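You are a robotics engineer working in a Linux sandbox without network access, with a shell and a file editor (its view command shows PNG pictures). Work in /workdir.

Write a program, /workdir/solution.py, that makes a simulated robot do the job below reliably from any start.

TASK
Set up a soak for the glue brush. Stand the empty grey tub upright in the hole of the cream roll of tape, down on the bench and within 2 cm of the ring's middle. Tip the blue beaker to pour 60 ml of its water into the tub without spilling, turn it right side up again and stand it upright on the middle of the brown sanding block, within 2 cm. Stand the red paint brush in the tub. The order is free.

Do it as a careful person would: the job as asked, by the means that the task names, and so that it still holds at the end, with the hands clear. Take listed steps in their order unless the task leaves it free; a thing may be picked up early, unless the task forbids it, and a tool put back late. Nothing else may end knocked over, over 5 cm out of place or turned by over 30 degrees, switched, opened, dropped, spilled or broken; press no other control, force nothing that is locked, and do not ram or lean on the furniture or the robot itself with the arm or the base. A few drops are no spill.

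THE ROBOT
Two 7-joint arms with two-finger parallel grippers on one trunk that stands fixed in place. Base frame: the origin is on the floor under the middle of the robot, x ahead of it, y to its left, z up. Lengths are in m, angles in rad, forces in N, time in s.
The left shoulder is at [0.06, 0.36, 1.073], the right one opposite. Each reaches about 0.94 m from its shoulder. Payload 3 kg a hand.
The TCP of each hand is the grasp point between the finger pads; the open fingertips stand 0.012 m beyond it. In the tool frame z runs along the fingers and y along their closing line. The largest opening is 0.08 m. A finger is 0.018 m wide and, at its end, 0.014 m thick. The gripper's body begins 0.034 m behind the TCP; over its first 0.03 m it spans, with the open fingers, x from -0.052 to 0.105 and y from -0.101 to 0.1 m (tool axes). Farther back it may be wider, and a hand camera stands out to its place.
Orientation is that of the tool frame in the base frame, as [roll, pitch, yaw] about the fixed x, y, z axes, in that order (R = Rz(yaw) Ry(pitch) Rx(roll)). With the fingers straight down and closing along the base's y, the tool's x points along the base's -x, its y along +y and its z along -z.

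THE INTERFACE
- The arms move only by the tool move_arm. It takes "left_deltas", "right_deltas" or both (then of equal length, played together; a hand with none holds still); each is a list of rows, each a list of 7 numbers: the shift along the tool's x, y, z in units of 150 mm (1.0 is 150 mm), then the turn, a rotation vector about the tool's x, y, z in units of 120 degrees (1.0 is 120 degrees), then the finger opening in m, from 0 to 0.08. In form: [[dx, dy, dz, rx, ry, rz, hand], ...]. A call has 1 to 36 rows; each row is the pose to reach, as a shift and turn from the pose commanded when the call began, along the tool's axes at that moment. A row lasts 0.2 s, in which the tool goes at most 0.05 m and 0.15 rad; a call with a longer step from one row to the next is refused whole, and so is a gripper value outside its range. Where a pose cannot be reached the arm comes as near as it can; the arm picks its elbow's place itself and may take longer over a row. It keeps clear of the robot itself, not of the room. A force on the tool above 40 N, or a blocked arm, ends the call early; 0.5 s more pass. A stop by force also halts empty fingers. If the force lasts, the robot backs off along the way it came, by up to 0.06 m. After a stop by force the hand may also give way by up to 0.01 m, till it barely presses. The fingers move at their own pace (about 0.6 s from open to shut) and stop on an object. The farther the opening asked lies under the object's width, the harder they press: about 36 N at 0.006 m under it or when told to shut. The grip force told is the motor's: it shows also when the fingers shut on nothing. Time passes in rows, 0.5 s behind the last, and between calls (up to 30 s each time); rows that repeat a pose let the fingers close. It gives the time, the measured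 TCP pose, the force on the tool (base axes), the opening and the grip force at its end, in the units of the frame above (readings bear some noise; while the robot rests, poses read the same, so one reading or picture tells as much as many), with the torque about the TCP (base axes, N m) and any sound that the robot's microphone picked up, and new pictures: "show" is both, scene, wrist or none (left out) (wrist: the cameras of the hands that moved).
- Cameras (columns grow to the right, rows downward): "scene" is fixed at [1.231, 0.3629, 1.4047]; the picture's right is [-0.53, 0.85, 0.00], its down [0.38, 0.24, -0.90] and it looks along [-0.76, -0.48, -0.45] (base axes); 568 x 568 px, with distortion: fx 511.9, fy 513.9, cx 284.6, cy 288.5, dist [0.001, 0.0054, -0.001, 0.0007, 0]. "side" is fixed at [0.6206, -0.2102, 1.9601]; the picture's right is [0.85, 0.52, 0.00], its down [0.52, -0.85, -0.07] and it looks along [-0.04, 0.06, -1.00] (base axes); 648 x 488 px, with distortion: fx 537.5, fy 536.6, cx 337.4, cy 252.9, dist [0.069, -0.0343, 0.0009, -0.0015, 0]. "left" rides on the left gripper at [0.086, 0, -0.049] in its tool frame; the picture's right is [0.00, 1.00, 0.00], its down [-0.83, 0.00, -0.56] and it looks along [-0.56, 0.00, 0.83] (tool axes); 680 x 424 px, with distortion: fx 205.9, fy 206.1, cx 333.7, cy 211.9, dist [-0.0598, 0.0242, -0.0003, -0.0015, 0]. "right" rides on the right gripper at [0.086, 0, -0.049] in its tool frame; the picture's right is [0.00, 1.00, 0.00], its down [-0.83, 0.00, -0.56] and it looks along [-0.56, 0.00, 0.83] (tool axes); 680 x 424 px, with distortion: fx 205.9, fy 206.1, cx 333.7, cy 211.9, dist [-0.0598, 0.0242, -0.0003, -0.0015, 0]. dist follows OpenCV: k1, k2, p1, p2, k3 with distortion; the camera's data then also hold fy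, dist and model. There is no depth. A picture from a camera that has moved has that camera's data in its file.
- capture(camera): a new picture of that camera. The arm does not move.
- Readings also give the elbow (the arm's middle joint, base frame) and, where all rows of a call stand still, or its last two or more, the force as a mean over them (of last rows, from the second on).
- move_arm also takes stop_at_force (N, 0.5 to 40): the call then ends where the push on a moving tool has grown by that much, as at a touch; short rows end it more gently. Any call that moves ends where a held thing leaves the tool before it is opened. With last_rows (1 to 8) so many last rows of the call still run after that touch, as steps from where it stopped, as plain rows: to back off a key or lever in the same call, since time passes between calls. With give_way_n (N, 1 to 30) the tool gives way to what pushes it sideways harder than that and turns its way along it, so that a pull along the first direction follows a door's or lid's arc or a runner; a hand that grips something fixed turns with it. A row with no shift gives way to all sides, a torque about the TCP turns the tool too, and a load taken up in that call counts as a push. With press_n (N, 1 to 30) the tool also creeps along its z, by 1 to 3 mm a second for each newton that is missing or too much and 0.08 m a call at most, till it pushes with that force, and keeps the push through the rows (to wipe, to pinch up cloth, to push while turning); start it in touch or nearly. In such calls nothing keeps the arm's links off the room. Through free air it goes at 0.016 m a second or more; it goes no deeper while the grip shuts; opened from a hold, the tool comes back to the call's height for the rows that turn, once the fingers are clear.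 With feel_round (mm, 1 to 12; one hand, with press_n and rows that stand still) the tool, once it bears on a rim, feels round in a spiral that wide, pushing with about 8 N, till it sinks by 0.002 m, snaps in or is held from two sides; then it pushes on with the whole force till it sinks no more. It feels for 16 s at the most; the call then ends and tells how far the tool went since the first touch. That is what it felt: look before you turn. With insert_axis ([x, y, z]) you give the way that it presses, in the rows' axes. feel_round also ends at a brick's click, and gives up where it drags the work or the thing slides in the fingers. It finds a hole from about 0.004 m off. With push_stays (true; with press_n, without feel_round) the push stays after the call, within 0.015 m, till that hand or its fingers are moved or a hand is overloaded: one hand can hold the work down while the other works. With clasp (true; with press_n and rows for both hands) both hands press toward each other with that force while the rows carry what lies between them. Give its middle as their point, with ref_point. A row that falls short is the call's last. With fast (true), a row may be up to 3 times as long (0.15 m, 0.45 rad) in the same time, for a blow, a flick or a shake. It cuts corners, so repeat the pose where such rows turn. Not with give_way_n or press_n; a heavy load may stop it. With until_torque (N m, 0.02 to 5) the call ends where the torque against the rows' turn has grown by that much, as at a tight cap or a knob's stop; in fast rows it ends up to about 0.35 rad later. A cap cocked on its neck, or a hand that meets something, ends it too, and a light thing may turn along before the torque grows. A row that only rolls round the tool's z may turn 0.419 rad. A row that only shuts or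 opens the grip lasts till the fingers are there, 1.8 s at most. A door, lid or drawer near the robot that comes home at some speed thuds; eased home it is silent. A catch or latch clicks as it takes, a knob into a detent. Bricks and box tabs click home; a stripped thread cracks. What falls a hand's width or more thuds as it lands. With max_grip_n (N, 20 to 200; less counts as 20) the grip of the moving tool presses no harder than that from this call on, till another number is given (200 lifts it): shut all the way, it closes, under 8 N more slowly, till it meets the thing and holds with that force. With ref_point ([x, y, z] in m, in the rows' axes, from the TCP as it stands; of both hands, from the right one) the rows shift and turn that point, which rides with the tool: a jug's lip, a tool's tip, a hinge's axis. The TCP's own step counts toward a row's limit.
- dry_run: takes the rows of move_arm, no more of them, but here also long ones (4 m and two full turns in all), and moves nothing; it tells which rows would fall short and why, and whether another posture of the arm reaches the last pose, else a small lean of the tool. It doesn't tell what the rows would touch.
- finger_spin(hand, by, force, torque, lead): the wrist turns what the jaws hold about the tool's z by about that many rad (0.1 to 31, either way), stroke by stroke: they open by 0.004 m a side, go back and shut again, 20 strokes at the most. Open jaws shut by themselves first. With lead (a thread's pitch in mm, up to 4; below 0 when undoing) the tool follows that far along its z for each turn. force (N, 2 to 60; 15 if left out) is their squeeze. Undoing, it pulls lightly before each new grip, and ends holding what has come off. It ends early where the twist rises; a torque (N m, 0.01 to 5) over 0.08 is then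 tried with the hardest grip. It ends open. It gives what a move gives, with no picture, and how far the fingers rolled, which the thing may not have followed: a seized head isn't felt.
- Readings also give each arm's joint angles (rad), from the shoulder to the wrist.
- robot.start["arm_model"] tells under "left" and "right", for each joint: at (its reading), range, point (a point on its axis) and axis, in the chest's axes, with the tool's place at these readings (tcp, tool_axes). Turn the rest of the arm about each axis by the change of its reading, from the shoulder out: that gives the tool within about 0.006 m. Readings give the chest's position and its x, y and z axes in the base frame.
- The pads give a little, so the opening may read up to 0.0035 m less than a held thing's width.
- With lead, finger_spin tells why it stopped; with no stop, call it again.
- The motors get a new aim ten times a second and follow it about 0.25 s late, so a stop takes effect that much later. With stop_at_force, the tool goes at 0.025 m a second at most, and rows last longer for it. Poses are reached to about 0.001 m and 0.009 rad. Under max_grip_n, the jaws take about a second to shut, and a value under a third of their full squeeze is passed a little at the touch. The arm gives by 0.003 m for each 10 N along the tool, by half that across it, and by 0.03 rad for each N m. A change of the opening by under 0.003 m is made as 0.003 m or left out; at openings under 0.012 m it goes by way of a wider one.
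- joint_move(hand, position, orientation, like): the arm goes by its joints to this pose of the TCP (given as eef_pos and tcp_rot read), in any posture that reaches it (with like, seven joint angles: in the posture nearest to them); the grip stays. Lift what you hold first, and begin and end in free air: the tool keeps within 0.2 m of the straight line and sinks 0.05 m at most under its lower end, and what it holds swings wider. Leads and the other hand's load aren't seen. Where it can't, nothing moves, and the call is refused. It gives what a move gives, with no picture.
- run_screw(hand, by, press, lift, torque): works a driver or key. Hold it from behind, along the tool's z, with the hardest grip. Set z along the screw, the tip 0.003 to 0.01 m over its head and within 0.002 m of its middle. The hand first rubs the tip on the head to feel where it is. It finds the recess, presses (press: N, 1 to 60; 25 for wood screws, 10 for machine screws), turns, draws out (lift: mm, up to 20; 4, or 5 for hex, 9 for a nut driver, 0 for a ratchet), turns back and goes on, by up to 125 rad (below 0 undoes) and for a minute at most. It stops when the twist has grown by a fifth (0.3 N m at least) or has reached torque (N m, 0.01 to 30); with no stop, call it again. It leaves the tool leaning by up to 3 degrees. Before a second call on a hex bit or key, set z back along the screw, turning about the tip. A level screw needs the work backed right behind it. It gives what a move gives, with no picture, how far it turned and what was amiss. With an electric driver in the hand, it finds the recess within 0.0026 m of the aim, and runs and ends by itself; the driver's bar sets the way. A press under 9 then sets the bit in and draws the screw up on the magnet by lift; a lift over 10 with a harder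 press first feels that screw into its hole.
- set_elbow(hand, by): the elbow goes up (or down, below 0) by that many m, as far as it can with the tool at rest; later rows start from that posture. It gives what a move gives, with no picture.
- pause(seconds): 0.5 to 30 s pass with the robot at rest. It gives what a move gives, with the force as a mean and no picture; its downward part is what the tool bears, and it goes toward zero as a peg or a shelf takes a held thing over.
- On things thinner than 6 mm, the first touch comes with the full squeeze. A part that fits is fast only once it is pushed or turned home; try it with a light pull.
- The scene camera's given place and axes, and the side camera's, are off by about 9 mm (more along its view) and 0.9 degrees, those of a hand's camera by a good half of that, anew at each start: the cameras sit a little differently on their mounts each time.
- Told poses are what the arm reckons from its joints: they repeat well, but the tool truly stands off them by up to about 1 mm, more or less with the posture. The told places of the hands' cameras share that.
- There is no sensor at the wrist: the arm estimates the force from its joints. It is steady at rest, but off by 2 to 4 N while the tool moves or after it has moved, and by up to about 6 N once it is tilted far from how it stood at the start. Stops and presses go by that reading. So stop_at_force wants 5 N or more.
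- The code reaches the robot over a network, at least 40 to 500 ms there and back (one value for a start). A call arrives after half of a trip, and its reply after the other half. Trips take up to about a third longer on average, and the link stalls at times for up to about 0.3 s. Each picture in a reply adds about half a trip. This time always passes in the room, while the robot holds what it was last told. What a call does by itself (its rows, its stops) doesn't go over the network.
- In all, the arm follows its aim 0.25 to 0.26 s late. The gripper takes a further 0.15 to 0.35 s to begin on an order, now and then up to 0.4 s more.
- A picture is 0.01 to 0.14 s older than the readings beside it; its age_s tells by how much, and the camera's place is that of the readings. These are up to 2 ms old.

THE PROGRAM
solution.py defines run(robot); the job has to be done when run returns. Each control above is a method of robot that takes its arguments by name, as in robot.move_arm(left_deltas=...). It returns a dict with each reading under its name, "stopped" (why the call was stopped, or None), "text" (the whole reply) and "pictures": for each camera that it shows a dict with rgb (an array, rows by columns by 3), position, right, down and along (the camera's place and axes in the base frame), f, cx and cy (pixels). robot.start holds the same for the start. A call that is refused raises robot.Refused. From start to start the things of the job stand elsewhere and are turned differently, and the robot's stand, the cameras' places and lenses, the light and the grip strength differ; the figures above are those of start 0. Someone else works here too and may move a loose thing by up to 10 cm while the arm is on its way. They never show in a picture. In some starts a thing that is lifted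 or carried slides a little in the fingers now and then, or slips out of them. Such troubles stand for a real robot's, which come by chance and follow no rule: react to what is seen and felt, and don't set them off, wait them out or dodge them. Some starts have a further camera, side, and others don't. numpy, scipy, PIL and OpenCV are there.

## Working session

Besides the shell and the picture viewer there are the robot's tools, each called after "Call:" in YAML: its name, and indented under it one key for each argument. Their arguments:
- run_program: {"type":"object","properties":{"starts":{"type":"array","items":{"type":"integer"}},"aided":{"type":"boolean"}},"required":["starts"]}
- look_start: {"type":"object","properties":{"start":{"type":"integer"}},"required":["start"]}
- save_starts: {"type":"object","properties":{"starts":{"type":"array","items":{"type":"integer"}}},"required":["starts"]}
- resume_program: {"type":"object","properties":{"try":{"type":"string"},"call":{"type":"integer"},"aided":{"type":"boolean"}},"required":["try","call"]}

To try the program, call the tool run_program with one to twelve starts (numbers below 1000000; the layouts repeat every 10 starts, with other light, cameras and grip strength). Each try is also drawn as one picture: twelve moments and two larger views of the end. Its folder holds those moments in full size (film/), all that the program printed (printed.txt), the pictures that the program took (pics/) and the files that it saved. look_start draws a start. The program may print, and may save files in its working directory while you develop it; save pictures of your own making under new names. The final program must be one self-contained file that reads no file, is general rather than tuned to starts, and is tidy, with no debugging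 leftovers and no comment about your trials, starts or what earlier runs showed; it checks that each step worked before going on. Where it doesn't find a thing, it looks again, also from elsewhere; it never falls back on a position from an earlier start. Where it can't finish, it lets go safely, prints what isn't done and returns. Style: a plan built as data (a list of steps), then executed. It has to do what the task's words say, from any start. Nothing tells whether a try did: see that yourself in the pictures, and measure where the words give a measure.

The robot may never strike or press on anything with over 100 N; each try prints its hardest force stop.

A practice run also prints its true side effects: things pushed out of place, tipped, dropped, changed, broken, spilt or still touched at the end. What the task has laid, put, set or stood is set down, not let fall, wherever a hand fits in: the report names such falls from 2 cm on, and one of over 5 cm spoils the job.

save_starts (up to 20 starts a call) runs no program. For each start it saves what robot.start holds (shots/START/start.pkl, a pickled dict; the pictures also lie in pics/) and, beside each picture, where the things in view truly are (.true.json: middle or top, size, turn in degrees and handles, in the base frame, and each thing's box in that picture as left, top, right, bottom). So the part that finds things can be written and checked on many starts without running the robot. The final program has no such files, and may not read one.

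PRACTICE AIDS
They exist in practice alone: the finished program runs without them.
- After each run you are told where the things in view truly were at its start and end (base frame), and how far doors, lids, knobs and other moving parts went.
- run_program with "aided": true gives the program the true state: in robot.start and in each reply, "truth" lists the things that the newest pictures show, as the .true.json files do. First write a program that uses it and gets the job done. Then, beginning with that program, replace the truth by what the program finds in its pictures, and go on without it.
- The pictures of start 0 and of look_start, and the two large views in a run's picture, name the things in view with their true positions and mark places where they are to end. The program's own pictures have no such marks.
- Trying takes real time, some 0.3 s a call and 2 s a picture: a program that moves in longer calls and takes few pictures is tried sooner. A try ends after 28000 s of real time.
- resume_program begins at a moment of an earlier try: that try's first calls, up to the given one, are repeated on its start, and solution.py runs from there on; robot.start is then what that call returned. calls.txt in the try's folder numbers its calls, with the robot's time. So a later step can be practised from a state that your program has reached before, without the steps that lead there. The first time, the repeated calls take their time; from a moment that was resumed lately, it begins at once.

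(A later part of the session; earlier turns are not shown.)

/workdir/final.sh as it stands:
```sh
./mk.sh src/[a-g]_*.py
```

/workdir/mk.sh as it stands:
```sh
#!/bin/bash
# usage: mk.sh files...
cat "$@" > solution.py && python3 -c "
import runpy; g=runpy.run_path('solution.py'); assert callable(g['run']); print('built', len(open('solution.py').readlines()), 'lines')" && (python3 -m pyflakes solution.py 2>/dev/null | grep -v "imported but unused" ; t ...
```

```bash
cd /workdir && sed -n 460,975p solution.py
```

```text
        self.centre = np.array([picture["cx"], picture["cy"]])
        self.dist = np.array(picture.get("dist", np.zeros(5)), float)
        axes = np.column_stack([picture["right"], picture["down"], picture["along"]])
        self.told = Pose(np.array(picture["position"], float), Rotation.from_matrix(axes).as_matrix())
        self.pose = self.told @ mount
        self.smooth = blur(self.rgb.astype(np.float32), 0.6)
        r, g, b = cv2.split(np.log(self.smooth + 6))
        self.tones = cv2.merge([(r + g + b) / 3, r - b, g - (r + b) / 2]) - np.float32(wood)
        self.clear = np.pad(np.ones(np.subtract(self.rgb.shape[:2], 4), np.float32), 2)
        self.hide(tool.place(PALM))
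        self.in_hand = self.without([])
        for part, side in product(FINGER_PARTS, (-1, 1)):
            self.hide(tool.place((part + [0, opening / 2, 0]) * [1, side, 1]))

    def distort(self, xy):
        k1, k2, p1, p2, k3 = self.dist
        x, y = xy[..., 0], xy[..., 1]
        r2 = x * x + y * y
        gain = 1 + r2 * (k1 + r2 * (k2 + r2 * k3))
        return np.stack([x * gain + 2 * p1 * x * y + p2 * (r2 + 2 * x * x),
                         y * gain + p1 * (r2 + 2 * y * y) + 2 * p2 * x * y], -1)

    def project(self, points):
        local = (points - self.pose.p) @ self.pose.R
        xy = np.clip(local[..., :2] / np.maximum(local[..., 2:], 1e-4), -3, 3)
        return self.distort(xy) * self.focal + self.centre

    def rays(self, pixels):
        """Directions of pixels in the camera's own axes."""
        goal = (pixels - self.centre) / self.focal
        xy = goal
        for _ in range(20):
            xy = xy + 0.8 * (goal - self.distort(xy))
        return np.concatenate([xy, np.ones_like(xy[..., :1])], -1)

    def hide(self, corners):
        """Leave out what lies behind a convex body."""
        pairs = np.array(list(combinations(corners, 2)))
        share = np.linspace(0, 1, 5)[:, None, None]
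        pixels = self.project(share * pairs[:, 0] + (1 - share) * pairs[:, 1]).reshape(-1, 2)
        cv2.fillConvexPoly(self.clear, cv2.convexHull(np.round(pixels).astype(np.int32)), 0)

    def without(self, bodies):
        view = copy(self)
        view.clear = self.clear.copy()
        for corners in bodies:
            view.hide(corners)
        return view

    def from_above(self, xs, ys, z):
        """The pixel of each point of a level grid; xs run down the rows, ys along the columns."""
        grid = np.stack(np.broadcast_arrays(xs[:, None], ys, z), -1)
        return self.project(grid).astype(np.float32)


def sample(image, pixels):
    """Interpolate an image at an array of pixels; it is zero outside."""
    grid = pixels.astype(np.float32).reshape(len(pixels), -1, 2)
    return cv2.remap(image, grid, None, cv2.INTER_LINEAR).reshape(pixels.shape[:-1] + image.shape[2:])


def grey_of(rgb):
    return cv2.cvtColor(rgb, cv2.COLOR_RGB2GRAY).astype(np.float32)


def blur(image, sigma):
    return cv2.GaussianBlur(image, (0, 0), sigma)


def soften(misses, scale):
    """Residuals whose squares level off beyond `scale`, so that outliers count for little."""
    return np.sign(misses) * scale * np.sqrt(np.log1p((misses / scale) ** 2))


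def landmarks(view):
    """Features of the bench as seen from above: their rays, descriptors and rough places."""
    xs, ys = np.arange(0.45, 1.0, 0.001), view.tool.p[1] + np.arange(-0.35, 0.35, 0.001)
    pixels = view.from_above(xs, ys, BENCH_GUESS)
    top = cv2.remap(np.log(grey_of(view.rgb) + 8), pixels, None, cv2.INTER_CUBIC)
    grain = blur(top, 0.8) - blur(top, 10)
    grain = np.clip(128 + 50 * grain / (np.sqrt(blur(grain ** 2, 12)) + 0.01), 0, 255).astype(np.uint8)
    clear = (sample(view.clear, pixels) > 0.99).astype(np.uint8)
    keys, descriptors = cv2.SIFT_create(2500, contrastThreshold=0.02).detectAndCompute(
        grain, cv2.erode(clear, np.ones((15, 15))))
    if len(keys) < 20:
        raise Setback("the picture shows too little of the bench")
    cells = np.array([key.pt for key in keys])
    return unit(view.rays(sample(pixels, cells).astype(float))), descriptors, cells * 0.001 + [ys[0], xs[0]]


def shared_landmarks(views):
    """For each feature seen twice: the numbers of the two views and the two rays."""
    marks, pairs = [landmarks(view) for view in views], []
    for i, j in combinations(range(len(views)), 2):
        (rays_i, looks_i, places_i), (rays_j, looks_j, places_j) = marks[i], marks[j]
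        for best, second in cv2.BFMatcher().knnMatch(looks_i, looks_j, k=2):
            a, b = best.queryIdx, best.trainIdx
            if best.distance < 0.8 * second.distance and apart(places_i[a], places_j[b]) < 0.035:
                pairs.append((i, j, rays_i[a], rays_j[b]))
    if len(pairs) < 60:
        raise Setback("the pictures have too little in common")
    return map(np.array, zip(*pairs))


def pad_corners(view, grey):
    """Where the dark pads meet the light fingers at their tips: tool points and their pixels."""
    points, pixels = [], []
    for side in (-1, 1):
        corner = PAD_CORNER * [1, side, 1] + [0, side * view.opening / 2, 0]
        ys, zs = side * np.arange(-60, 61) * 1e-4, np.arange(-130, 71) * 1e-4
        grid = view.project(view.tool.place(corner + np.stack(np.broadcast_arrays(0, ys, zs[:, None]), -1)))
        patch = blur(sample(grey, grid), 3)
        column = np.argmax(np.gradient(patch[:90].mean(0)))
        row = np.argmax(np.gradient(patch[:, max(0, column - 55):max(1, column - 10)].mean(1)))
        points.append(corner)
        pixels.append(grid[row, column])
    return np.array(points), np.array(pixels)


def calibrate(views):
    """Find how the camera really sits on the hand, and the height of the bench."""
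    first, second, rays_a, rays_b = shared_landmarks(views)
    focal, spread = views[0].focal[0], np.array([0.005, 0.005, 0.012, 0.008, 0.008, 0.008])

    def cross_rays(x):
        """By how many pixels the rays miss each other, their height there, and pixels per m of height."""
        for view in views:
            view.pose = view.told @ Pose(x[:3], turn(x[3:6]))
        origins, axes = np.array([v.pose.p for v in views]), np.array([v.pose.R for v in views])
        a, b = (axes[first] @ rays_a[..., None])[..., 0], (axes[second] @ rays_b[..., None])[..., 0]
        normal, base = np.cross(a, b), origins[second] - origins[first]
        sine = np.linalg.norm(normal, axis=1) + 1e-6
        far_a, far_b = ((np.cross(base, ray) * normal).sum(1) / sine ** 2 for ray in (b, a))
        scale = focal / np.hypot(far_a, far_b)
        return (base * normal).sum(1) / sine * scale, origins[first, 2] + far_a * a[:, 2], sine * scale

    def misses(x, tolerance):
        return np.r_[soften(cross_rays(x)[0], tolerance), 0.3 * x[:6] / spread]

    x = np.zeros(6)
    for tolerance in (3, 0.5):
        x = least_squares(misses, x, args=[tolerance], x_scale=0.01).x
    miss, heights, _ = cross_rays(x)
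    if np.sum(np.abs(miss) < 0.8) < 50:
        raise Setback("the pictures do not agree with each other")
    levels = BENCH_GUESS + np.arange(-0.02, 0.02, 0.0005)
    crowd = np.exp(-((heights - levels[:, None]) / 0.002) ** 2).sum(1)
    bench = levels[(crowd == ndimage.maximum_filter(crowd, 17)) & (crowd > 0.2 * crowd.max())][0]
    on_bench = (np.abs(heights - bench) < 0.005) & (np.abs(miss) < 0.8)
    corners, seen = pad_corners(views[0], np.median([grey_of(view.rgb) for view in views], axis=0))

    def all_misses(x):
        _, heights, weights = cross_rays(x)
        pads = views[0].project(views[0].tool.place(corners)) - seen
        return np.r_[misses(x, 0.4), soften((heights - x[6]) * weights, 0.4)[on_bench],
                     3 * soften(pads.ravel(), 3)]

    x = least_squares(all_misses, np.r_[x, bench], x_scale=0.01).x
    return Pose(x[:3], turn(x[3:6])), x[6]


# ---------------------------------------------------------------- finding things

# Ranges of brightness, red over blue and green over both, as logarithms relative to the bench's wood.
COLOURS = {
    "grey": [(-1.8, 0.8), (-0.60, -0.20), (-0.08, 0.02)],
    "teal": [(-1.5, 0.3), (-1.30, -0.42), (-0.06, 0.10)],
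    "cream": [(0.05, 0.8), (-0.24, -0.10), (-0.01, 0.07)],
    "cork": [(-0.9, 0.3), (0.28, 0.70), (0.01, 0.12)],
    "red": [(-1.3, 0.2), (0.45, 1.40), (-0.70, -0.28)],
    "black": [(-3.0, -1.0), (-0.50, 0.40), (-0.20, 0.05)],
}
COLOUR_SLACK = np.array([0.25, 0.09, 0.04], np.float32)
EDGE_WEIGHTS = np.array([1.0, 2.0, 2.0], np.float32)

Part = namedtuple("Part", "colour points")
Shape = namedtuple("Shape", "parts headings least_score")
Fit = namedtuple("Fit", "x support seen")


def hoops(*sections, count=48):
    """Points on level circles, each given as (height, radius)."""
    round_ = np.array([level(a) for a in np.linspace(0, 2 * np.pi, count, endpoint=False)])
    return np.vstack([round_ * radius + UP * z for z, radius in sections])


def ribs(*sections):
    """Points on ellipses across the x axis, each given as (x, half width, half thickness)."""
    return np.vstack([np.roll(hoops((x, 1), count=12) * [width, thick, 1], 1, axis=1)
                      for x, width, thick in sections])


SHAPES = {
    "tub": Shape([Part("grey", hoops((0, TUB_R - 0.002), (0.003, TUB_R), (TUB_H, TUB_R))),
                  Part(None, hoops((TUB_H, TUB_R - 0.002)))], [0], 0.5),
    "ring": Shape([Part("cream", hoops((0, RING_R), (RING_H, RING_R))),
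                   Part("hole", hoops((RING_H, RING_CORE_R)))], [0], 0.3),
    "beaker": Shape([Part("teal", hoops((0, BEAKER_FOOT_R), (BEAKER_H, BEAKER_R)))], [0], 0.4),
    "block": Shape([Part("cork", box_points([-0.5, 0.5], [-0.5, 0.5], [0, 1]) * BLOCK_SIZE)],
                   rad(np.arange(0, 180, 6)), 0.25),
    "brush": Shape([Part(colour, ribs(*sections) + UP * BRUSH_HALF_THICK) for colour, sections in [
        ("black", [(0.001, 0.021, 0.005), (0.044, 0.021, 0.007)]),
        ("grey", [(0.044, 0.0205, 0.007), (0.0755, 0.0205, 0.007)]),
        ("red", [(0.0755, 0.0195, 0.006), (0.088, 0.017, 0.006), (0.110, 0.008, 0.005)]),
        ("red", [(0.110, 0.008, 0.005), (0.150, 0.0122, 0.006), (0.166, 0.0112, 0.006),
                 (0.175, 0.0075, 0.005), (0.1795, 0.001, 0.001)])]], rad(np.arange(0, 360, 6)), 0.25),
}


def wood_tone(views, bench):
    """The usual tone of the bench's front strip, by which all colours are judged."""
    tones = []
    for view in views:
        pixels = view.from_above(np.arange(0.62, 0.78, 0.004), view.tool.p[1] + np.arange(-0.2, 0.2, 0.004), bench)
        tones.append(sample(view.tones, pixels)[sample(view.clear, pixels) > 0.99])
    return np.median(np.vstack(tones), axis=0)


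def likeness(tones, colour):
    low, high = np.array(COLOURS[colour], np.float32).T
    return np.exp(-(((tones - np.clip(tones, low, high)) / COLOUR_SLACK) ** 2).sum(-1))


def plan_view(views, xs, ys, z, colours):
    """Maps of a level plane, merged over the views: two of the edges' direction, then one per colour."""
    total, weights = 0, 1e-3
    for view in views:
        pixels = view.from_above(xs, ys, z)
        tones = sample(view.tones, pixels)
        along_x, along_y = np.gradient(blur(tones * EDGE_WEIGHTS, 0.8), axis=(0, 1))
        xx, yy, xy = (along_x ** 2).sum(2), (along_y ** 2).sum(2), (along_x * along_y).sum(2)
        maps = [(xx - yy) / (xx + yy + 0.002), 2 * xy / (xx + yy + 0.002)] + [likeness(tones, c) for c in colours]
        aside = np.hypot(xs[:, None] - view.pose.p[0], ys - view.pose.p[1]) / (view.pose.p[2] - z)
        weight = cv2.erode(sample(view.clear, pixels), np.ones((5, 5))) / (1 + aside ** 2) ** 2
        total, weights = total + weight * np.array(maps), weights + weight
    unseen = np.array([0, 0] + [0.3] * len(colours))[:, None, None]
    return ((total + 1e-3 * unseen) / weights).astype(np.float32)


def stencils(shape, heading, cell, colours):
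    """What plan_view would show of the shape; its origin lies in the middle."""
    half = int(max(np.abs(part.points[:, :2]).max() for part in shape.parts) * 1.2 / cell) + 3
    owner = np.zeros((2 * half + 1,) * 2, np.uint8)
    for part in (part for part in shape.parts if part.colour):
        cells = (part.points @ turn(UP * heading).T)[:, 1::-1] / cell + half
        number = colours.index(part.colour) + 1 if part.colour in colours else 0
        cv2.fillConvexPoly(owner, cv2.convexHull(np.round(cells * 16).astype(np.int32)), number, shift=4)
    areas = [(owner == k + 1).astype(np.float32) for k in range(len(colours))]
    along_x, along_y = np.gradient(blur(np.sum(areas, axis=0), 0.8))
    edges = np.array([along_x ** 2 - along_y ** 2, 2 * along_x * along_y]) / (along_x ** 2 + along_y ** 2).sum()
    return [*edges] + [area / area.sum() for area in areas]


def search(views, shape, floor, low, high, count=3):
    """The likeliest poses of a shape that stands on `floor`, between two corners of the bench."""
    cell, colours = 0.002, list(dict.fromkeys(part.colour for part in shape.parts if part.colour in COLOURS))
    xs, ys = np.arange(low[0], high[0], cell), np.arange(low[1], high[1], cell)
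    maps = plan_view(views, xs, ys, floor + shape.parts[0].points[:, 2].max(), colours)
    best, headings = np.zeros(maps.shape[1:]), np.zeros(maps.shape[1:])
    for heading in shape.headings:
        match = [cv2.filter2D(layer, -1, stencil, borderType=cv2.BORDER_CONSTANT)
                 for layer, stencil in zip(maps, stencils(shape, heading, cell, colours))]
        score = (0.1 + match[0] + match[1]) * np.mean(match[2:], axis=0) * np.min(match[2:], axis=0).clip(0) ** 0.3
        headings[score > best], best = heading, np.maximum(best, score)
    rows, columns = np.nonzero(best == ndimage.maximum_filter(best, 15))
    order = np.argsort(-best[rows, columns])[:count]
    return [(best[i, j], Pose(np.array([xs[i], ys[j], floor]), turn(UP * headings[i, j])))
            for i, j in zip(rows[order], columns[order])]


def outline(view, points):
    """Spots along the outline of a convex body: two corner numbers and the share of the second."""
    local = (points - view.pose.p) @ view.pose.R
    flat = np.clip(local[:, :2] / np.maximum(local[:, 2:], 1e-3), -3, 3) * view.focal
    hull = cv2.convexHull(flat.astype(np.float32), returnPoints=False)[:, 0]
    lengths = np.r_[0, np.cumsum(np.linalg.norm(flat[np.roll(hull, -1)] - flat[hull], axis=1))]
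    marks = np.interp(np.arange(1, max(2, lengths[-1]), 2.5), lengths, np.arange(len(lengths)))
    index = marks.astype(int) % len(hull)
    return hull[index], np.roll(hull, -1)[index], marks[:, None] % 1


def steps_across(view, pixels, normals, reach, colour):
    """Offsets along the normals to the nearest good edge, and how clear it is (0 to 1).

    Far searches go by where the colour ends, near ones by any change in the picture.
    """
    offsets = np.arange(-reach - 1.5, reach + 1.6, 0.5)
    line = pixels[:, None] + normals[:, None] * offsets[:, None]
    tones = sample(view.tones, line)
    slope = np.linalg.norm(np.gradient(tones * EDGE_WEIGHTS, 0.5, axis=1), axis=2)
    if reach < 3:
        signal = np.linalg.norm(np.gradient(sample(view.smooth, line), axis=1), axis=2)
    elif colour in COLOURS:
        inside = likeness(tones, colour)
        signal = np.sqrt(slope) * (0.02 - ndimage.gaussian_filter1d(inside, 3, axis=1, order=1)).clip(0)
    else:
        signal = slope
    peaks = (signal[:, 1:-1] >= signal[:, :-2]) & (signal[:, 1:-1] > signal[:, 2:])
    best = 1 + np.argmax(peaks * signal[:, 1:-1] * np.exp(-(offsets[1:-1] / reach) ** 2 / 2), axis=1)
    rows = np.arange(len(line))
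    before, top, after = signal[rows, best - 1], signal[rows, best], signal[rows, best + 1]
    fraction = np.clip(0.25 * (after - before) / (2 * top - before - after + 1e-9), -0.25, 0.25)
    return offsets[best] + fraction, peaks[rows, best - 1] * np.clip(slope[rows, best] / 0.05 - 0.3, 0, 1)


def fit(view, model, spread, reaches, x):
    """Fit the outlines of `model(x)`, a list of convex parts, to the picture's edges.

    `spread` tells how far each number of x is expected to lie from zero.
    """
    for reach in reaches:
        parts = model(x)
        spots = [outline(view, part.points) for part in parts]

        def trace(x, ahead=0.0):
            return view.project(np.vstack([part.points[a] + (share + ahead) * (part.points[b] - part.points[a])
                                           for part, (a, b, share) in zip(model(x), spots)]))

        pixels = trace(x)
        normals = unit((trace(x, 0.01) - pixels)[:, ::-1] * [1, -1] + 1e-12)
        borders = np.cumsum([len(a) for a, _, _ in spots])[:-1]
        offsets, weights = np.hstack([
            steps_across(view, p, n, reach, part.colour)
            for part, p, n in zip(parts, np.split(pixels, borders), np.split(normals, borders))])
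        seen = sample(view.clear, pixels) > 0.99
        weights *= seen * (sample(view.clear, pixels + normals * offsets[:, None]) > 0.99)

        def misses(x):
            gaps = ((trace(x) - pixels) * normals).sum(1) - offsets
            return np.r_[weights * soften(gaps, 0.25 * reach), 0.5 * reach * x / spread]

        x = least_squares(misses, x, x_scale=spread, max_nfev=12, xtol=1e-4).x
    close = np.abs(((trace(x) - pixels) * normals).sum(1) - offsets) < 1.0
    return Fit(x, (weights * close).sum() / max(1, seen.sum()), seen.mean())


def best_fit(view, model, spread, reaches, guesses, enough):
    """Fit from one guess after another, till enough of the outline is borne out."""
    best = None
    for guess in guesses:
        result = fit(view, model, spread, reaches, np.array(guess, float))
        if best is None or result.support > best.support + 0.05:
            best = result
        if best.support > enough:
            break
    return best


def scatter(step, laps):
    """Offsets in a plane: none at first, then on ever wider circles."""
    return [(0, 0)] + [step * lap * level(k * np.pi / 3 / lap)[:2]
                       for lap in range(1, laps + 1) for k in range(6 * lap)]


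def moved(pose, x):
    """The pose shifted by x[:3] and turned about its origin by the rotation vector x[3:6]."""
    return Pose(pose.p + x[:3], turn(x[3:6]) @ pose.R)


def placed(shape, pose):
    return [Part(part.colour, pose.place(part.points)) for part in shape.parts]


def leaning_brush(view, tub):
    """How red the picture is, at best, along the handle of a brush that leans on the tub's rim."""
    lengths = np.linspace(-0.01, 0.07, 12)[:, None]
    handles = [tub + UP * TUB_H + level(heading) * radius
               + (level(heading + skew) * np.sin(slant) + UP * np.cos(slant)) * lengths
               for heading, radius, skew, slant in product(rad(np.arange(0, 360, 10)), (0.02, 0.028),
                                                           rad([-25, 0, 25]), rad(np.arange(10, 41, 10)))]
    pixels = view.project(np.array(handles))
    return (likeness(sample(view.tones, pixels), "red") * sample(view.clear, pixels)).mean(1).max()


def settle(view, shape, pose):
    """Refine the pose of a thing that stands on a level top; gives the pose and the fit."""
    spread = np.array([0.01, 0.01, 0.0004, 1e-5, 1e-5, 0.1 if len(shape.headings) > 1 else 1e-5])
    reach = max(3.0, 0.004 * view.focal[0] / np.linalg.norm(pose.p - view.pose.p))
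    result = best_fit(view, lambda x: placed(shape, moved(pose, x)), spread, [reach, 3, 2, 1.5],
                      [[x, y, 0, 0, 0, 0] for x, y in scatter(0.004, 1)], 0.8)
    return moved(pose, result.x), result
# ---------------------------------------------------------------- things in the hand, and the water

# The openings that hold a thing, how much of a turn in the fingers its outline tells, and a good fit's support.
Hold = namedtuple("Hold", "narrowest widest slack support")
HOLDS = {"tub": Hold(0.068, 0.079, 0.1, 0.7), "beaker": Hold(0.056, 0.070, 0.001, 0.7),
         "brush": Hold(0.012, 0.030, 0.15, 0.5)}

BEAKER_FLOOR, BEAKER_BORE, BEAKER_TAPER = 0.004, 0.0248, 0.084
WATER_INDEX = 1.33
BRIMMING_MARK = BEAKER_H + 0.005  # water bulges a little before it runs over the lip
LEGIBLE_TIPPED = 60.0  # with more water than this, the tipped beaker's floor shows too little
ROUND = hoops((0, 1), count=120)


def slid(held, x):
    """A pose in the tool's frame after a slide x[:3] and a turn x[3] between the pads."""
    return Pose(x[:3], turn([0, x[3], 0])) @ held


def track(view, shape, held, hold):
    """Where a held thing is now, from where it was last seen in the hand; gives the pose and the fit."""
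    guesses = [[x, 0, z, 0] for x, z in scatter(0.008, 4)]
    guesses[1:1] = [[0, 0, 0, hold.slack], [0, 0, 0, -hold.slack]]
    result = best_fit(view.in_hand, lambda x: placed(shape, view.tool @ slid(held, x)),
                      np.array([0.01, 0.001, 0.01, hold.slack]), [9, 5, 2.9, 2, 1.5], guesses, hold.support)
    return slid(held, result.x), result


def bore(z):
    return BEAKER_BORE + BEAKER_TAPER * z


def water_volume(tilt, mark):
    """What the tilted beaker holds when the water reaches up to `mark` on its low side."""
    z = BEAKER_FLOOR + (np.arange(400) + 0.5) / 400 * (BEAKER_H - BEAKER_FLOOR)
    edge = np.clip(((z - mark) / np.tan(max(tilt, 0.01)) + bore(mark)) / bore(z), -1, 1)
    areas = bore(z) ** 2 * (np.arccos(edge) - edge * np.sqrt(1 - edge ** 2))
    return 1e6 * areas.mean() * (BEAKER_H - BEAKER_FLOOR)


def tilt_retaining(volume):
    """The tilt at which this much water stays in the beaker."""
    return brentq(lambda tilt: water_volume(tilt, BRIMMING_MARK) - np.clip(volume, 1, 150), rad(5), rad(89))


def tilt_of(pose):
    return np.arccos(np.clip(pose.R[2, 2], -1, 1))


def levelled(axes):
    """The nearest axes whose z points up."""
    return turn(np.cross(axes[:, 2], UP) / np.sinc(np.arccos(min(1, axes[2, 2])) / np.pi)) @ axes


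def water_edges(view, beaker, mark):
    """Pixels of the water's outline and of the floor's edge, and which of the latter lie dry."""
    up = beaker.R[2]
    lean = np.hypot(*up[:2]) + 1e-9
    surface = mark * up[2] - bore(mark) * lean
    z = (surface - BEAKER_BORE * ROUND @ up) / np.maximum(up[2] + BEAKER_TAPER * ROUND @ up, 1e-3)
    z = np.clip(z, BEAKER_FLOOR, BEAKER_H)[:, None]
    floor = ROUND * bore(BEAKER_FLOOR) + UP * BEAKER_FLOOR
    depth = surface - floor @ up
    line = ROUND * bore(z) + UP * z + np.minimum(depth, 0)[:, None] * up * [1, 1, 0] / lean ** 2
    floor, below = beaker.place(floor), np.maximum(depth, 0)
    above = view.pose.p[2] - beaker.p[2] - surface
    aside, share = np.linalg.norm((floor - view.pose.p)[:, :2], axis=1), 1 / WATER_INDEX
    for _ in range(3):
        slant = np.arctan2(aside, above + share * below)
        share = np.cos(slant) / np.sqrt(WATER_INDEX ** 2 - np.sin(slant) ** 2)
    return view.project(np.array([beaker.place(line), floor + UP * ((1 - share) * below)[:, None]])), depth < 0


def read_water(view, held, least=5.0, most=150.0):
    """The beaker's pose in the hand, the ml of water in it, and how well the picture bears them out.

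    The wall looks warmer under water and the floor warmer still; where the floor lies dry it is dark.
    """
    mouth = held.place(UP * BEAKER_H)
    signs = cv2.merge([view.tones[..., 1], view.tones[..., 0] / 2, view.tones[..., 1] / 2 - view.tones[..., 0]])

    def turned(x):
        spin = turn([x[2], x[1], 0])
        return Pose(mouth + spin @ (held.p - mouth), spin @ held.R)

    def edges(x):
        return water_edges(view, view.tool @ turned(x), x[0])

    def volume(x):
        return water_volume(tilt_of(view.tool @ turned(x)), x[0])

    def falls(x, offsets):
        """The edges' pixels and outward normals, and how steeply the telling tone falls along these."""
        pixels, dry = edges(x)
        normals = unit((np.roll(pixels, -1, 1) - np.roll(pixels, 1, 1))[..., ::-1] * [-1, 1] + 1e-9)
        line, nudge = pixels[:, :, None] + normals[:, :, None] * offsets[:, None], 0.7 * normals[:, :, None]
        fall = sample(signs, line - nudge) - sample(signs, line + nudge)
        return pixels, normals, np.where(dry[:, None], [fall[0, ..., 1], fall[1, ..., 2]], fall[..., 0])

    def evidence(x):
        return np.tanh(falls(x, np.zeros(1))[2] / 0.1).mean((1, 2))

    guesses = [[mark, angle, 0] for mark in np.arange(0.012, 0.095, 0.002) for angle in rad(np.arange(-24, 25))]
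    x = max((x for x in guesses if least <= volume(x) <= most), key=lambda x: evidence(x).sum() - 0.3 * abs(x[1]))
    offsets = np.arange(-2, 2.1, 0.25)
    for _ in range(3):
        pixels, normals, fall = falls(x, offsets)
        peak = np.maximum(0, fall - 0.6 * fall.max(2, keepdims=True).clip(0)) + 1e-9
        seen = pixels + normals * (peak @ offsets / peak.sum(2))[..., None]
        weights = np.clip(fall.max(2) / 0.08, 0, 1)
        x = least_squares(lambda x: np.r_[(weights * soften(((edges(x)[0] - seen) * normals).sum(2), 0.4)).ravel(),
                                          turned(x).R[1, 2] / 0.03],
                          x, x_scale=[0.001, 0.01, 0.01], max_nfev=10).x
    return turned(x), volume(x), evidence(x)


# ---------------------------------------------------------------- the job

# For the left hand, mirrored for the right: x, y, height over the bench, heading and lean in degrees.
VIEWPOINTS = [(0.62, 0.28, 0.28, 0, 0), (0.64, 0.42, 0.20, -50, 0), (0.70, 0.28, 0.19, 0, 30),
              (0.62, 0.10, 0.20, 50, 0), (0.66, 0.05, 0.25, 0, 10)]
PARKING = (0.50, 0.45, 0.30, 0, 0)
WORK_AREA = (0.42, -0.75), (1.0, 0.65)
POSTS = {"tub": (TUB_R, TUB_H), "ring": (RING_R, RING_H), "beaker": (BEAKER_R, BEAKER_H), "block": (0.06, 0.03)}
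PERCHES = {"tub": [0, RING_H], "beaker": [0, BLOCK_SIZE[2]]}
BRUSH_JAWS = 0.045
GENTLY = dict(speed=0.08, spin=0.35)


class Hand(Arm):
    """An arm with its camera."""

    mount, wood = Pose(np.zeros(3), np.eye(3)), np.zeros(3)

    def snap(self):
```

```bash
cd /workdir && printf '\n\n' >> src/e_find.py && ./final.sh && grep -n -B3 "^# -----" solution.py | head -60; md5sum solution.py; cp solution.py old/final_a.py
```

```text
built 1427 lines
31-    """A step did not work out; it may be tried again."""
32-
33-
34:# ---------------------------------------------------------------- geometry
--
96-    return np.array(list(product(xs, ys, zs)), float)
97-
98-
99:# ---------------------------------------------------------------- the arms
--
287-        return bearing(point - self.shoulder)
288-
289-
290:# ---------------------------------------------------------------- routes
--
439-    return routes
440-
441-
442:# ---------------------------------------------------------------- the hand cameras
--
618-    return Pose(x[:3], turn(x[3:6])), x[6]
619-
620-
621:# ---------------------------------------------------------------- finding things
--
840-    return moved(pose, result.x), result
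841-
842-
843:# ---------------------------------------------------------------- things in the hand, and the water
--
956-    return turned(x), volume(x), evidence(x)
957-
958-
959:# ---------------------------------------------------------------- the job
--
1384-        return False
1385-
1386-
1387:# ---------------------------------------------------------------- the plan
2a7c2cf06dc58dd23ff3a74e293c3228  solution.py
```

Call:
run_program:
  starts: [100,101,102,103,104,105,106,107,108,109]
  aided: false

```text
start 100: the program ran to its end; ended at 207 s after 128 calls; force stops 0; side effects: none; picture: runs/025_start100/film.png
truly, at the start (base frame, m): glue tub middle [0.594, -0.304, 0.893], turned 177.0 degrees; workbench top top [0.952, -0.05, 0.85], turned -180.0 degrees; water beaker middle [0.763, 0.109, 0.89], turned -119.0 degrees; sanding block middle [0.619, 0.197, 0.865], turned 156.0 degrees; paint brush middle [0.732, -0.461, 0.857], turned -128.0 degrees
truly, at the end (base frame, m): glue tub middle [0.749, -0.041, 0.893], turned 177.0 degrees; workbench top top [0.952, -0.05, 0.85], turned -180.0 degrees; water beaker middle [0.616, 0.195, 0.92], turned -104.0 degrees; sanding block middle [0.619, 0.197, 0.865], turned 156.0 degrees; paint brush middle [0.749, -0.018, 0.929], turned -89.0 degrees
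truly, parts that move: right cam lock turns from 0 (shut) to 185 (open) degrees: 0 at the start, 0 to 0 on the way, 0 at the end; left bench drawer slides from 0 (shut) to 380 (open) mm: 0 at the start, 0 to 0 on the way, 0 at the end; drawer box right wheel turns from 0 (shut) to 360 (open) degrees: 0 at the start, 0 to 0 on the way, 0 at the end; side panel runner roller turns from 0 (shut) to 360 (open) degrees: 0 at the start, 0 to 0 on the way, 0 at the end; clutch collar turns from 0 (shut) to 315 (open) degrees: 315 at the start, 315 to 315 on the way, 315 at the end; screwdriver bit turns from 0 (shut) to 360 (open) degrees: 0 at the start, 0 to 0 on the way, 0 at the end; direction switch slides from 0 (shut) to 12 (open) mm: 0 at the start, 0 to 0 on the way, 0 at the end; screwdriver trigger slides from 0 (shut) to 7 (open) mm: -0 at the start, -0 to -0 on the way, -0 at the end
Poured 59 ml.
All done.

start 101: the program ran to its end; ended at 285 s after 133 calls; force stops 0; side effects: none; picture: runs/025_start101/film.png
truly, at the start (base frame, m): glue tub middle [0.752, -0.197, 0.893], turned 58.0 degrees; workbench top top [0.952, 0.0, 0.85], turned 180.0 degrees; water beaker middle [0.596, 0.187, 0.89], turned 160.0 degrees; sanding block middle [0.741, 0.338, 0.865], turned -36.0 degrees; paint brush middle [0.711, -0.558, 0.857], turned 106.0 degrees; masking tape middle [0.678, 0.038, 0.862], turned 180.0 degrees
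truly, at the end (base frame, m): glue tub middle [0.678, 0.038, 0.893], turned 58.0 degrees; workbench top top [0.952, 0.0, 0.85], turned 180.0 degrees; water beaker middle [0.739, 0.336, 0.92], turned -180.0 degrees; sanding block middle [0.741, 0.338, 0.865], turned -36.0 degrees; paint brush middle [0.698, 0.025, 0.929], turned 147.0 degrees
truly, parts that move: left bench drawer slides from 0 (shut) to 380 (open) mm: 0 at the start, 0 to 0 on the way, 0 at the end; right cam lock turns from 0 (shut) to 185 (open) degrees: 0 at the start, 0 to 0 on the way, 0 at the end; drawer box right wheel turns from 0 (shut) to 360 (open) degrees: 0 at the start, 0 to 0 on the way, 0 at the end; side panel runner roller turns from 0 (shut) to 360 (open) degrees: 0 at the start, 0 to 0 on the way, 0 at the end; screwdriver bit turns from 0 (shut) to 360 (open) degrees: 0 at the start, 0 to 0 on the way, 0 at the end; clutch collar turns from 0 (shut) to 315 (open) degrees: 315 at the start, 315 to 315 on the way, 315 at the end; direction switch slides from 0 (shut) to 12 (open) mm: 0 at the start, 0 to 0 on the way, 0 at the end; screwdriver trigger slides from 0 (shut) to 7 (open) mm: -0 at the start, -0 to -0 on the way, -0 at the end
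Poured 58 ml.
All done.

start 102: the program ran to its end; ended at 243 s after 147 calls; force stops 0; side effects: none; picture: runs/025_start102/film.png
truly, at the start (base frame, m): glue tub middle [0.72, -0.164, 0.893], turned 66.0 degrees; workbench top top [1.002, 0.0, 0.85], turned -180.0 degrees; water beaker middle [0.721, 0.095, 0.89], turned 94.0 degrees; sanding block middle [0.753, 0.368, 0.865], turned 165.0 degrees; paint brush middle [0.683, -0.342, 0.857], turned -176.0 degrees; masking tape middle [0.663, -0.015, 0.862], turned -180.0 degrees
truly, at the end (base frame, m): glue tub middle [0.663, -0.015, 0.893], turned 66.0 degrees; workbench top top [1.002, 0.0, 0.85], turned -180.0 degrees; water beaker middle [0.75, 0.367, 0.92], turned 115.0 degrees; sanding block middle [0.753, 0.368, 0.865], turned 165.0 degrees; paint brush middle [0.682, -0.03, 0.929], turned 143.0 degrees
truly, parts that move: left bench drawer slides from 0 (shut) to 380 (open) mm: 0 at the start, 0 to 0 on the way, 0 at the end; drawer box right wheel turns from 0 (shut) to 360 (open) degrees: 0 at the start, 0 to 0 on the way, 0 at the end; right cam lock turns from 0 (shut) to 185 (open) degrees: 0 at the start, 0 to 0 on the way, 0 at the end; side panel runner roller turns from 0 (shut) to 360 (open) degrees: 0 at the start, 0 to 0 on the way, 0 at the end; right bench drawer slides from 0 (shut) to 380 (open) mm: 0 at the start, 0 to 0 on the way, 0 at the end; screwdriver bit turns from 0 (shut) to 360 (open) degrees: 0 at the start, 0 to 0 on the way, 0 at the end; clutch collar turns from 0 (shut) to 315 (open) degrees: 315 at the start, 315 to 315 on the way, 315 at the end; screwdriver trigger slides from 0 (shut) to 7 (open) mm: -0 at the start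, -0 to -0 on the way, -0 at the end
Setback in 'stand the brush in the tub': the brush is no longer where it was
Poured 62 ml.
All done.

start 103: the program ran to its end; ended at 256 s after 135 calls; force stops 0; side effects: none; picture: runs/025_start103/film.png
truly, at the start (base frame, m): glue tub middle [0.685, -0.196, 0.893], turned -149.0 degrees; workbench top top [0.902, -0.05, 0.85], turned -180.0 degrees; water beaker middle [0.581, 0.157, 0.89], turned 87.0 degrees; sanding block middle [0.618, 0.279, 0.865], turned 110.0 degrees; paint brush middle [0.599, -0.568, 0.857], turned 47.0 degrees; masking tape middle [0.687, 0.105, 0.862], turned -180.0 degrees; cam bolt middle [0.874, 0.16, 0.874], turned -89.0 degrees; drawer runner middle [0.821, -0.05, 0.867], turned -91.0 degrees; runner side panel middle [0.84, -0.05, 0.856], turned -91.0 degrees; direction switch middle [1.033, 0.074, 1.044], slid to 0.0 (shut 0.0, open 0.012); clutch collar middle [1.022, 0.0, 1.018], turned to 315.0 degrees (shut 0.0, open 315.0)
truly, at the end (base frame, m): glue tub middle [0.687, 0.105, 0.893], turned -148.0 degrees; workbench top top [0.902, -0.05, 0.85], turned -180.0 degrees; water beaker middle [0.616, 0.28, 0.92], turned 65.0 degrees; sanding block middle [0.618, 0.279, 0.865], turned 110.0 degrees; paint brush middle [0.706, 0.092, 0.929], turned 146.0 degrees; inspection sticker middle [0.823, -0.485, 0.862], turned -83.0 degrees
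truly, parts that move: direction switch slides from 0 (shut) to 12 (open) mm: 0 at the start, 0 to 0 on the way, 0 at the end; clutch collar turns from 0 (shut) to 315 (open) degrees: 315 at the start, 315 to 315 on the way, 315 at the end; right cam lock turns from 0 (shut) to 185 (open) degrees: 0 at the start, 0 to 0 on the way, 0 at the end; left bench drawer slides from 0 (shut) to 380 (open) mm: 0 at the start, 0 to 0 on the way, 0 at the end; drawer box right wheel turns from 0 (shut) to 360 (open) degrees: 0 at the start, 0 to 0 on the way, 0 at the end; side panel runner roller turns from 0 (shut) to 360 (open) degrees: 0 at the start, 0 to 0 on the way, 0 at the end; screwdriver trigger slides from 0 (shut) to 7 (open) mm: -0 at the start, -0 to -0 on the way, -0 at the end; screwdriver bit turns from 0 (shut) to 360 (open) degrees: 0 at the start, 0 to 0 on the way, 0 at the end
Poured 59 ml.
All done.

start 104: the program ran to its end; ended at 273 s after 154 calls; force stops 0; side effects: none; picture: runs/025_start104/film.png
truly, at the start (base frame, m): glue tub middle [0.694, -0.231, 0.893], turned 87.0 degrees; workbench top top [0.902, 0.0, 0.85], turned -180.0 degrees; water beaker middle [0.69, 0.104, 0.89], turned 179.0 degrees; sanding block middle [0.596, 0.343, 0.865], turned -20.0 degrees; paint brush middle [0.638, -0.538, 0.857], turned 94.0 degrees; masking tape middle [0.553, 0.117, 0.862], turned 180.0 degrees
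truly, at the end (base frame, m): glue tub middle [0.553, 0.117, 0.893], turned 84.0 degrees; workbench top top [0.902, 0.0, 0.85], turned -180.0 degrees; water beaker middle [0.592, 0.342, 0.92], turned -141.0 degrees; sanding block middle [0.596, 0.343, 0.865], turned -21.0 degrees; paint brush middle [0.57, 0.1, 0.929], turned 135.0 degrees; inspection sticker middle [0.823, -0.435, 0.862], turned -83.0 degrees; masking tape middle [0.553, 0.117, 0.862], turned -180.0 degrees
truly, parts that move: right cam lock turns from 0 (shut) to 185 (open) degrees: 0 at the start, 0 to 0 on the way, 0 at the end; left bench drawer slides from 0 (shut) to 380 (open) mm: 0 at the start, 0 to 0 on the way, 0 at the end; drawer box right wheel turns from 0 (shut) to 360 (open) degrees: 0 at the start, 0 to 0 on the way, 0 at the end; side panel runner roller turns from 0 (shut) to 360 (open) degrees: 0 at the start, 0 to 0 on the way, 0 at the end; screwdriver trigger slides from 0 (shut) to 7 (open) mm: -0 at the start, -0 to -0 on the way, -0 at the end; clutch collar turns from 0 (shut) to 315 (open) degrees: 315 at the start, 315 to 315 on the way, 315 at the end; screwdriver bit turns from 0 (shut) to 360 (open) degrees: 0 at the start, 0 to 0 on the way, 0 at the end; right bench drawer slides from 0 (shut) to 380 (open) mm: 0 at the start, 0 to 0 on the way, 0 at the end
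Setback in 'stand the tub in the ring': the tub is no longer where it was
Poured 61 ml.
All done.

start 105: the program ran to its end; ended at 237 s after 128 calls; force stops 0; side effects: none; picture: runs/025_start105/film.png
truly, at the start (base frame, m): glue tub middle [0.765, -0.289, 0.893], turned -102.0 degrees; workbench top top [1.002, -0.05, 0.85], turned -180.0 degrees; water beaker middle [0.681, 0.081, 0.89], turned 123.0 degrees; sanding block middle [0.796, 0.331, 0.865], turned 75.0 degrees; paint brush middle [0.712, -0.454, 0.857], turned 177.0 degrees; masking tape middle [0.712, -0.073, 0.862], turned -180.0 degrees
truly, at the end (base frame, m): glue tub middle [0.713, -0.073, 0.893], turned -102.0 degrees; workbench top top [1.002, -0.05, 0.85], turned -180.0 degrees; water beaker middle [0.793, 0.33, 0.92], turned 154.0 degrees; sanding block middle [0.796, 0.331, 0.865], turned 75.0 degrees; paint brush middle [0.723, -0.094, 0.929], turned 118.0 degrees
truly, parts that move: left bench drawer slides from 0 (shut) to 380 (open) mm: 0 at the start, 0 to 0 on the way, 0 at the end; drawer box right wheel turns from 0 (shut) to 360 (open) degrees: 0 at the start, 0 to 0 on the way, 0 at the end; right cam lock turns from 0 (shut) to 185 (open) degrees: 0 at the start, 0 to 0 on the way, 0 at the end; side panel runner roller turns from 0 (shut) to 360 (open) degrees: 0 at the start, 0 to 0 on the way, 0 at the end; right bench drawer slides from 0 (shut) to 380 (open) mm: 0 at the start, 0 to 0 on the way, 0 at the end; screwdriver trigger slides from 0 (shut) to 7 (open) mm: -0 at the start, -0 to -0 on the way, -0 at the end; screwdriver bit turns from 0 (shut) to 360 (open) degrees: 0 at the start, 0 to 0 on the way, 0 at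 the end; clutch collar turns from 0 (shut) to 315 (open) degrees: 315 at the start, 315 to 315 on the way, 315 at the end
Poured 57 ml.
All done.

start 106: the program ran to its end; ended at 252 s after 157 calls; force stops 0; side effects: none; picture: runs/025_start106/film.png
truly, at the start (base frame, m): glue tub middle [0.586, -0.205, 0.893], turned 20.0 degrees; workbench top top [0.902, 0.0, 0.85], turned -180.0 degrees; water beaker middle [0.718, 0.094, 0.89], turned -173.0 degrees; sanding block middle [0.653, 0.35, 0.865], turned -56.0 degrees; paint brush middle [0.549, -0.455, 0.857], turned -123.0 degrees
truly, at the end (base frame, m): glue tub middle [0.707, -0.113, 0.893], turned 23.0 degrees; workbench top top [0.902, 0.0, 0.85], turned -180.0 degrees; water beaker middle [0.651, 0.35, 0.92], turned -142.0 degrees; sanding block middle [0.653, 0.35, 0.865], turned -56.0 degrees; paint brush middle [0.703, -0.09, 0.929], turned -80.0 degrees; inspection sticker middle [0.823, -0.435, 0.862], turned -83.0 degrees
truly, parts that move: right cam lock turns from 0 (shut) to 185 (open) degrees: 0 at the start, 0 to 0 on the way, 0 at the end; left bench drawer slides from 0 (shut) to 380 (open) mm: 0 at the start, 0 to 0 on the way, 0 at the end; drawer box right wheel turns from 0 (shut) to 360 (open) degrees: 0 at the start, 0 to 0 on the way, 0 at the end; direction switch slides from 0 (shut) to 12 (open) mm: 0 at the start, 0 to 0 on the way, 0 at the end; side panel runner roller turns from 0 (shut) to 360 (open) degrees: 0 at the start, 0 to 0 on the way, 0 at the end; clutch collar turns from 0 (shut) to 315 (open) degrees: 315 at the start, 315 to 315 on the way, 315 at the end; screwdriver bit turns from 0 (shut) to 360 (open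) degrees: 0 at the start, 0 to 0 on the way, 0 at the end; screwdriver trigger slides from 0 (shut) to 7 (open) mm: -0 at the start, -0 to -0 on the way, -0 at the end
Setback in 'pour 60 ml into the tub': the beaker has slid down in the fingers
Poured 58 ml.
All done.

start 107: the program ran to its end; ended at 222 s after 136 calls; force stops 0; side effects: none; picture: runs/025_start107/film.png
truly, at the start (base frame, m): glue tub middle [0.63, -0.183, 0.893], turned -88.0 degrees; workbench top top [0.902, 0.0, 0.85], turned -180.0 degrees; water beaker middle [0.542, 0.224, 0.89], turned -121.0 degrees; sanding block middle [0.567, 0.37, 0.865], turned 165.0 degrees; paint brush middle [0.609, -0.356, 0.857], turned 102.0 degrees; masking tape middle [0.678, -0.066, 0.862], turned -180.0 degrees
truly, at the end (base frame, m): glue tub middle [0.678, -0.065, 0.893], turned -88.0 degrees; workbench top top [0.902, 0.0, 0.85], turned -180.0 degrees; water beaker middle [0.565, 0.368, 0.92], turned -116.0 degrees; sanding block middle [0.567, 0.37, 0.865], turned 165.0 degrees; paint brush middle [0.69, -0.086, 0.929], turned 120.0 degrees; inspection sticker middle [0.823, -0.435, 0.862], turned -83.0 degrees
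truly, parts that move: right cam lock turns from 0 (shut) to 185 (open) degrees: 0 at the start, 0 to 0 on the way, 0 at the end; left bench drawer slides from 0 (shut) to 380 (open) mm: 0 at the start, 0 to 0 on the way, 0 at the end; drawer box right wheel turns from 0 (shut) to 360 (open) degrees: 0 at the start, 0 to 0 on the way, 0 at the end; direction switch slides from 0 (shut) to 12 (open) mm: 0 at the start, 0 to 0 on the way, 0 at the end; screwdriver trigger slides from 0 (shut) to 7 (open) mm: -0 at the start, -0 to -0 on the way, -0 at the end; side panel runner roller turns from 0 (shut) to 360 (open) degrees: 0 at the start, 0 to 0 on the way, 0 at the end; clutch collar turns from 0 (shut) to 315 (open) degrees: 315 at the start, 315 to 315 on the way, 315 at the end; screwdriver bit turns from 0 (shut) to 360 (open) degrees: 0 at the start, 0 to 0 on the way, 0 at the end
Poured 58 ml.
All done.

start 108: the program ran to its end; ended at 259 s after 128 calls; force stops 0; side effects: none; picture: runs/025_start108/film.png
truly, at the start (base frame, m): glue tub middle [0.742, -0.163, 0.893], turned 143.0 degrees; workbench top top [0.952, 0.0, 0.85], turned -180.0 degrees; water beaker middle [0.752, 0.145, 0.89], turned -100.0 degrees; sanding block middle [0.655, 0.365, 0.865], turned 26.0 degrees; paint brush middle [0.72, -0.337, 0.857], turned -112.0 degrees; masking tape middle [0.73, -0.015, 0.862], turned -180.0 degrees; runner screw middle [0.872, 0.11, 0.86], turned -91.0 degrees; cam bolt middle [0.924, 0.21, 0.874], turned -89.0 degrees
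truly, at the end (base frame, m): glue tub middle [0.731, -0.015, 0.893], turned 143.0 degrees; workbench top top [0.952, 0.0, 0.85], turned -180.0 degrees; water beaker middle [0.655, 0.364, 0.92], turned -65.0 degrees; sanding block middle [0.655, 0.365, 0.865], turned 26.0 degrees; paint brush middle [0.731, 0.008, 0.929], turned -91.0 degrees
truly, parts that move: left bench drawer slides from 0 (shut) to 380 (open) mm: 0 at the start, 0 to 0 on the way, 0 at the end; right cam lock turns from 0 (shut) to 185 (open) degrees: 0 at the start, 0 to 0 on the way, 0 at the end; drawer box right wheel turns from 0 (shut) to 360 (open) degrees: 0 at the start, 0 to 0 on the way, 0 at the end; side panel runner roller turns from 0 (shut) to 360 (open) degrees: 0 at the start, 0 to 0 on the way, 0 at the end; screwdriver bit turns from 0 (shut) to 360 (open) degrees: 0 at the start, 0 to 0 on the way, 0 at the end; clutch collar turns from 0 (shut) to 315 (open) degrees: 315 at the start, 315 to 315 on the way, 315 at the end; screwdriver trigger slides from 0 (shut) to 7 (open) mm: -0 at the start, -0 to -0 on the way, -0 at the end; right bench drawer slides from 0 (shut) to 380 (open) mm: 0 at the start, 0 to 0 on the way, 0 at the end
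Poured 58 ml.
All done.

start 109: the program ran to its end; ended at 239 s after 150 calls; force stops 0; side effects: none; picture: runs/025_start109/film.png
truly, at the start (base frame, m): glue tub middle [0.796, -0.156, 0.893], turned -160.0 degrees; workbench top top [1.002, 0.05, 0.85], turned 180.0 degrees; water beaker middle [0.74, 0.307, 0.89], turned -84.0 degrees; sanding block middle [0.809, 0.442, 0.865], turned 111.0 degrees; paint brush middle [0.66, -0.394, 0.857], turned 82.0 degrees; masking tape middle [0.7, -0.02, 0.862], turned 180.0 degrees
truly, at the end (base frame, m): glue tub middle [0.7, -0.021, 0.893], turned -155.0 degrees; workbench top top [1.002, 0.05, 0.85], turned 180.0 degrees; water beaker middle [0.807, 0.443, 0.92], turned -52.0 degrees; sanding block middle [0.809, 0.442, 0.865], turned 111.0 degrees; paint brush middle [0.712, -0.041, 0.929], turned 121.0 degrees
truly, parts that move: left bench drawer slides from 0 (shut) to 380 (open) mm: 0 at the start, 0 to 0 on the way, 0 at the end; drawer box right wheel turns from 0 (shut) to 360 (open) degrees: 0 at the start, 0 to 0 on the way, 0 at the end; right cam lock turns from 0 (shut) to 185 (open) degrees: 0 at the start, 0 to 0 on the way, 0 at the end; side panel runner roller turns from 0 (shut) to 360 (open) degrees: 0 at the start, 0 to 0 on the way, 0 at the end; right bench drawer slides from 0 (shut) to 380 (open) mm: 0 at the start, 0 to 0 on the way, 0 at the end; direction switch slides from 0 (shut) to 12 (open) mm: 0 at the start, 0 to 0 on the way, 0 at the end; grey-label battery release turns from 0 (shut) to 9 (open) degrees: -0 at the start, -0 to -0 on the way, -0 at the end; screwdriver bit turns from 0 (shut) to 360 (open) degrees: 0 at the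 start, 0 to 0 on the way, 0 at the end
Setback in 'stand the brush in the tub': the right arm was stopped: stopped in row 9 (right hand): the held thing left the tool; the commanded pose is now the measured one
Poured 59 ml.
All done.
```

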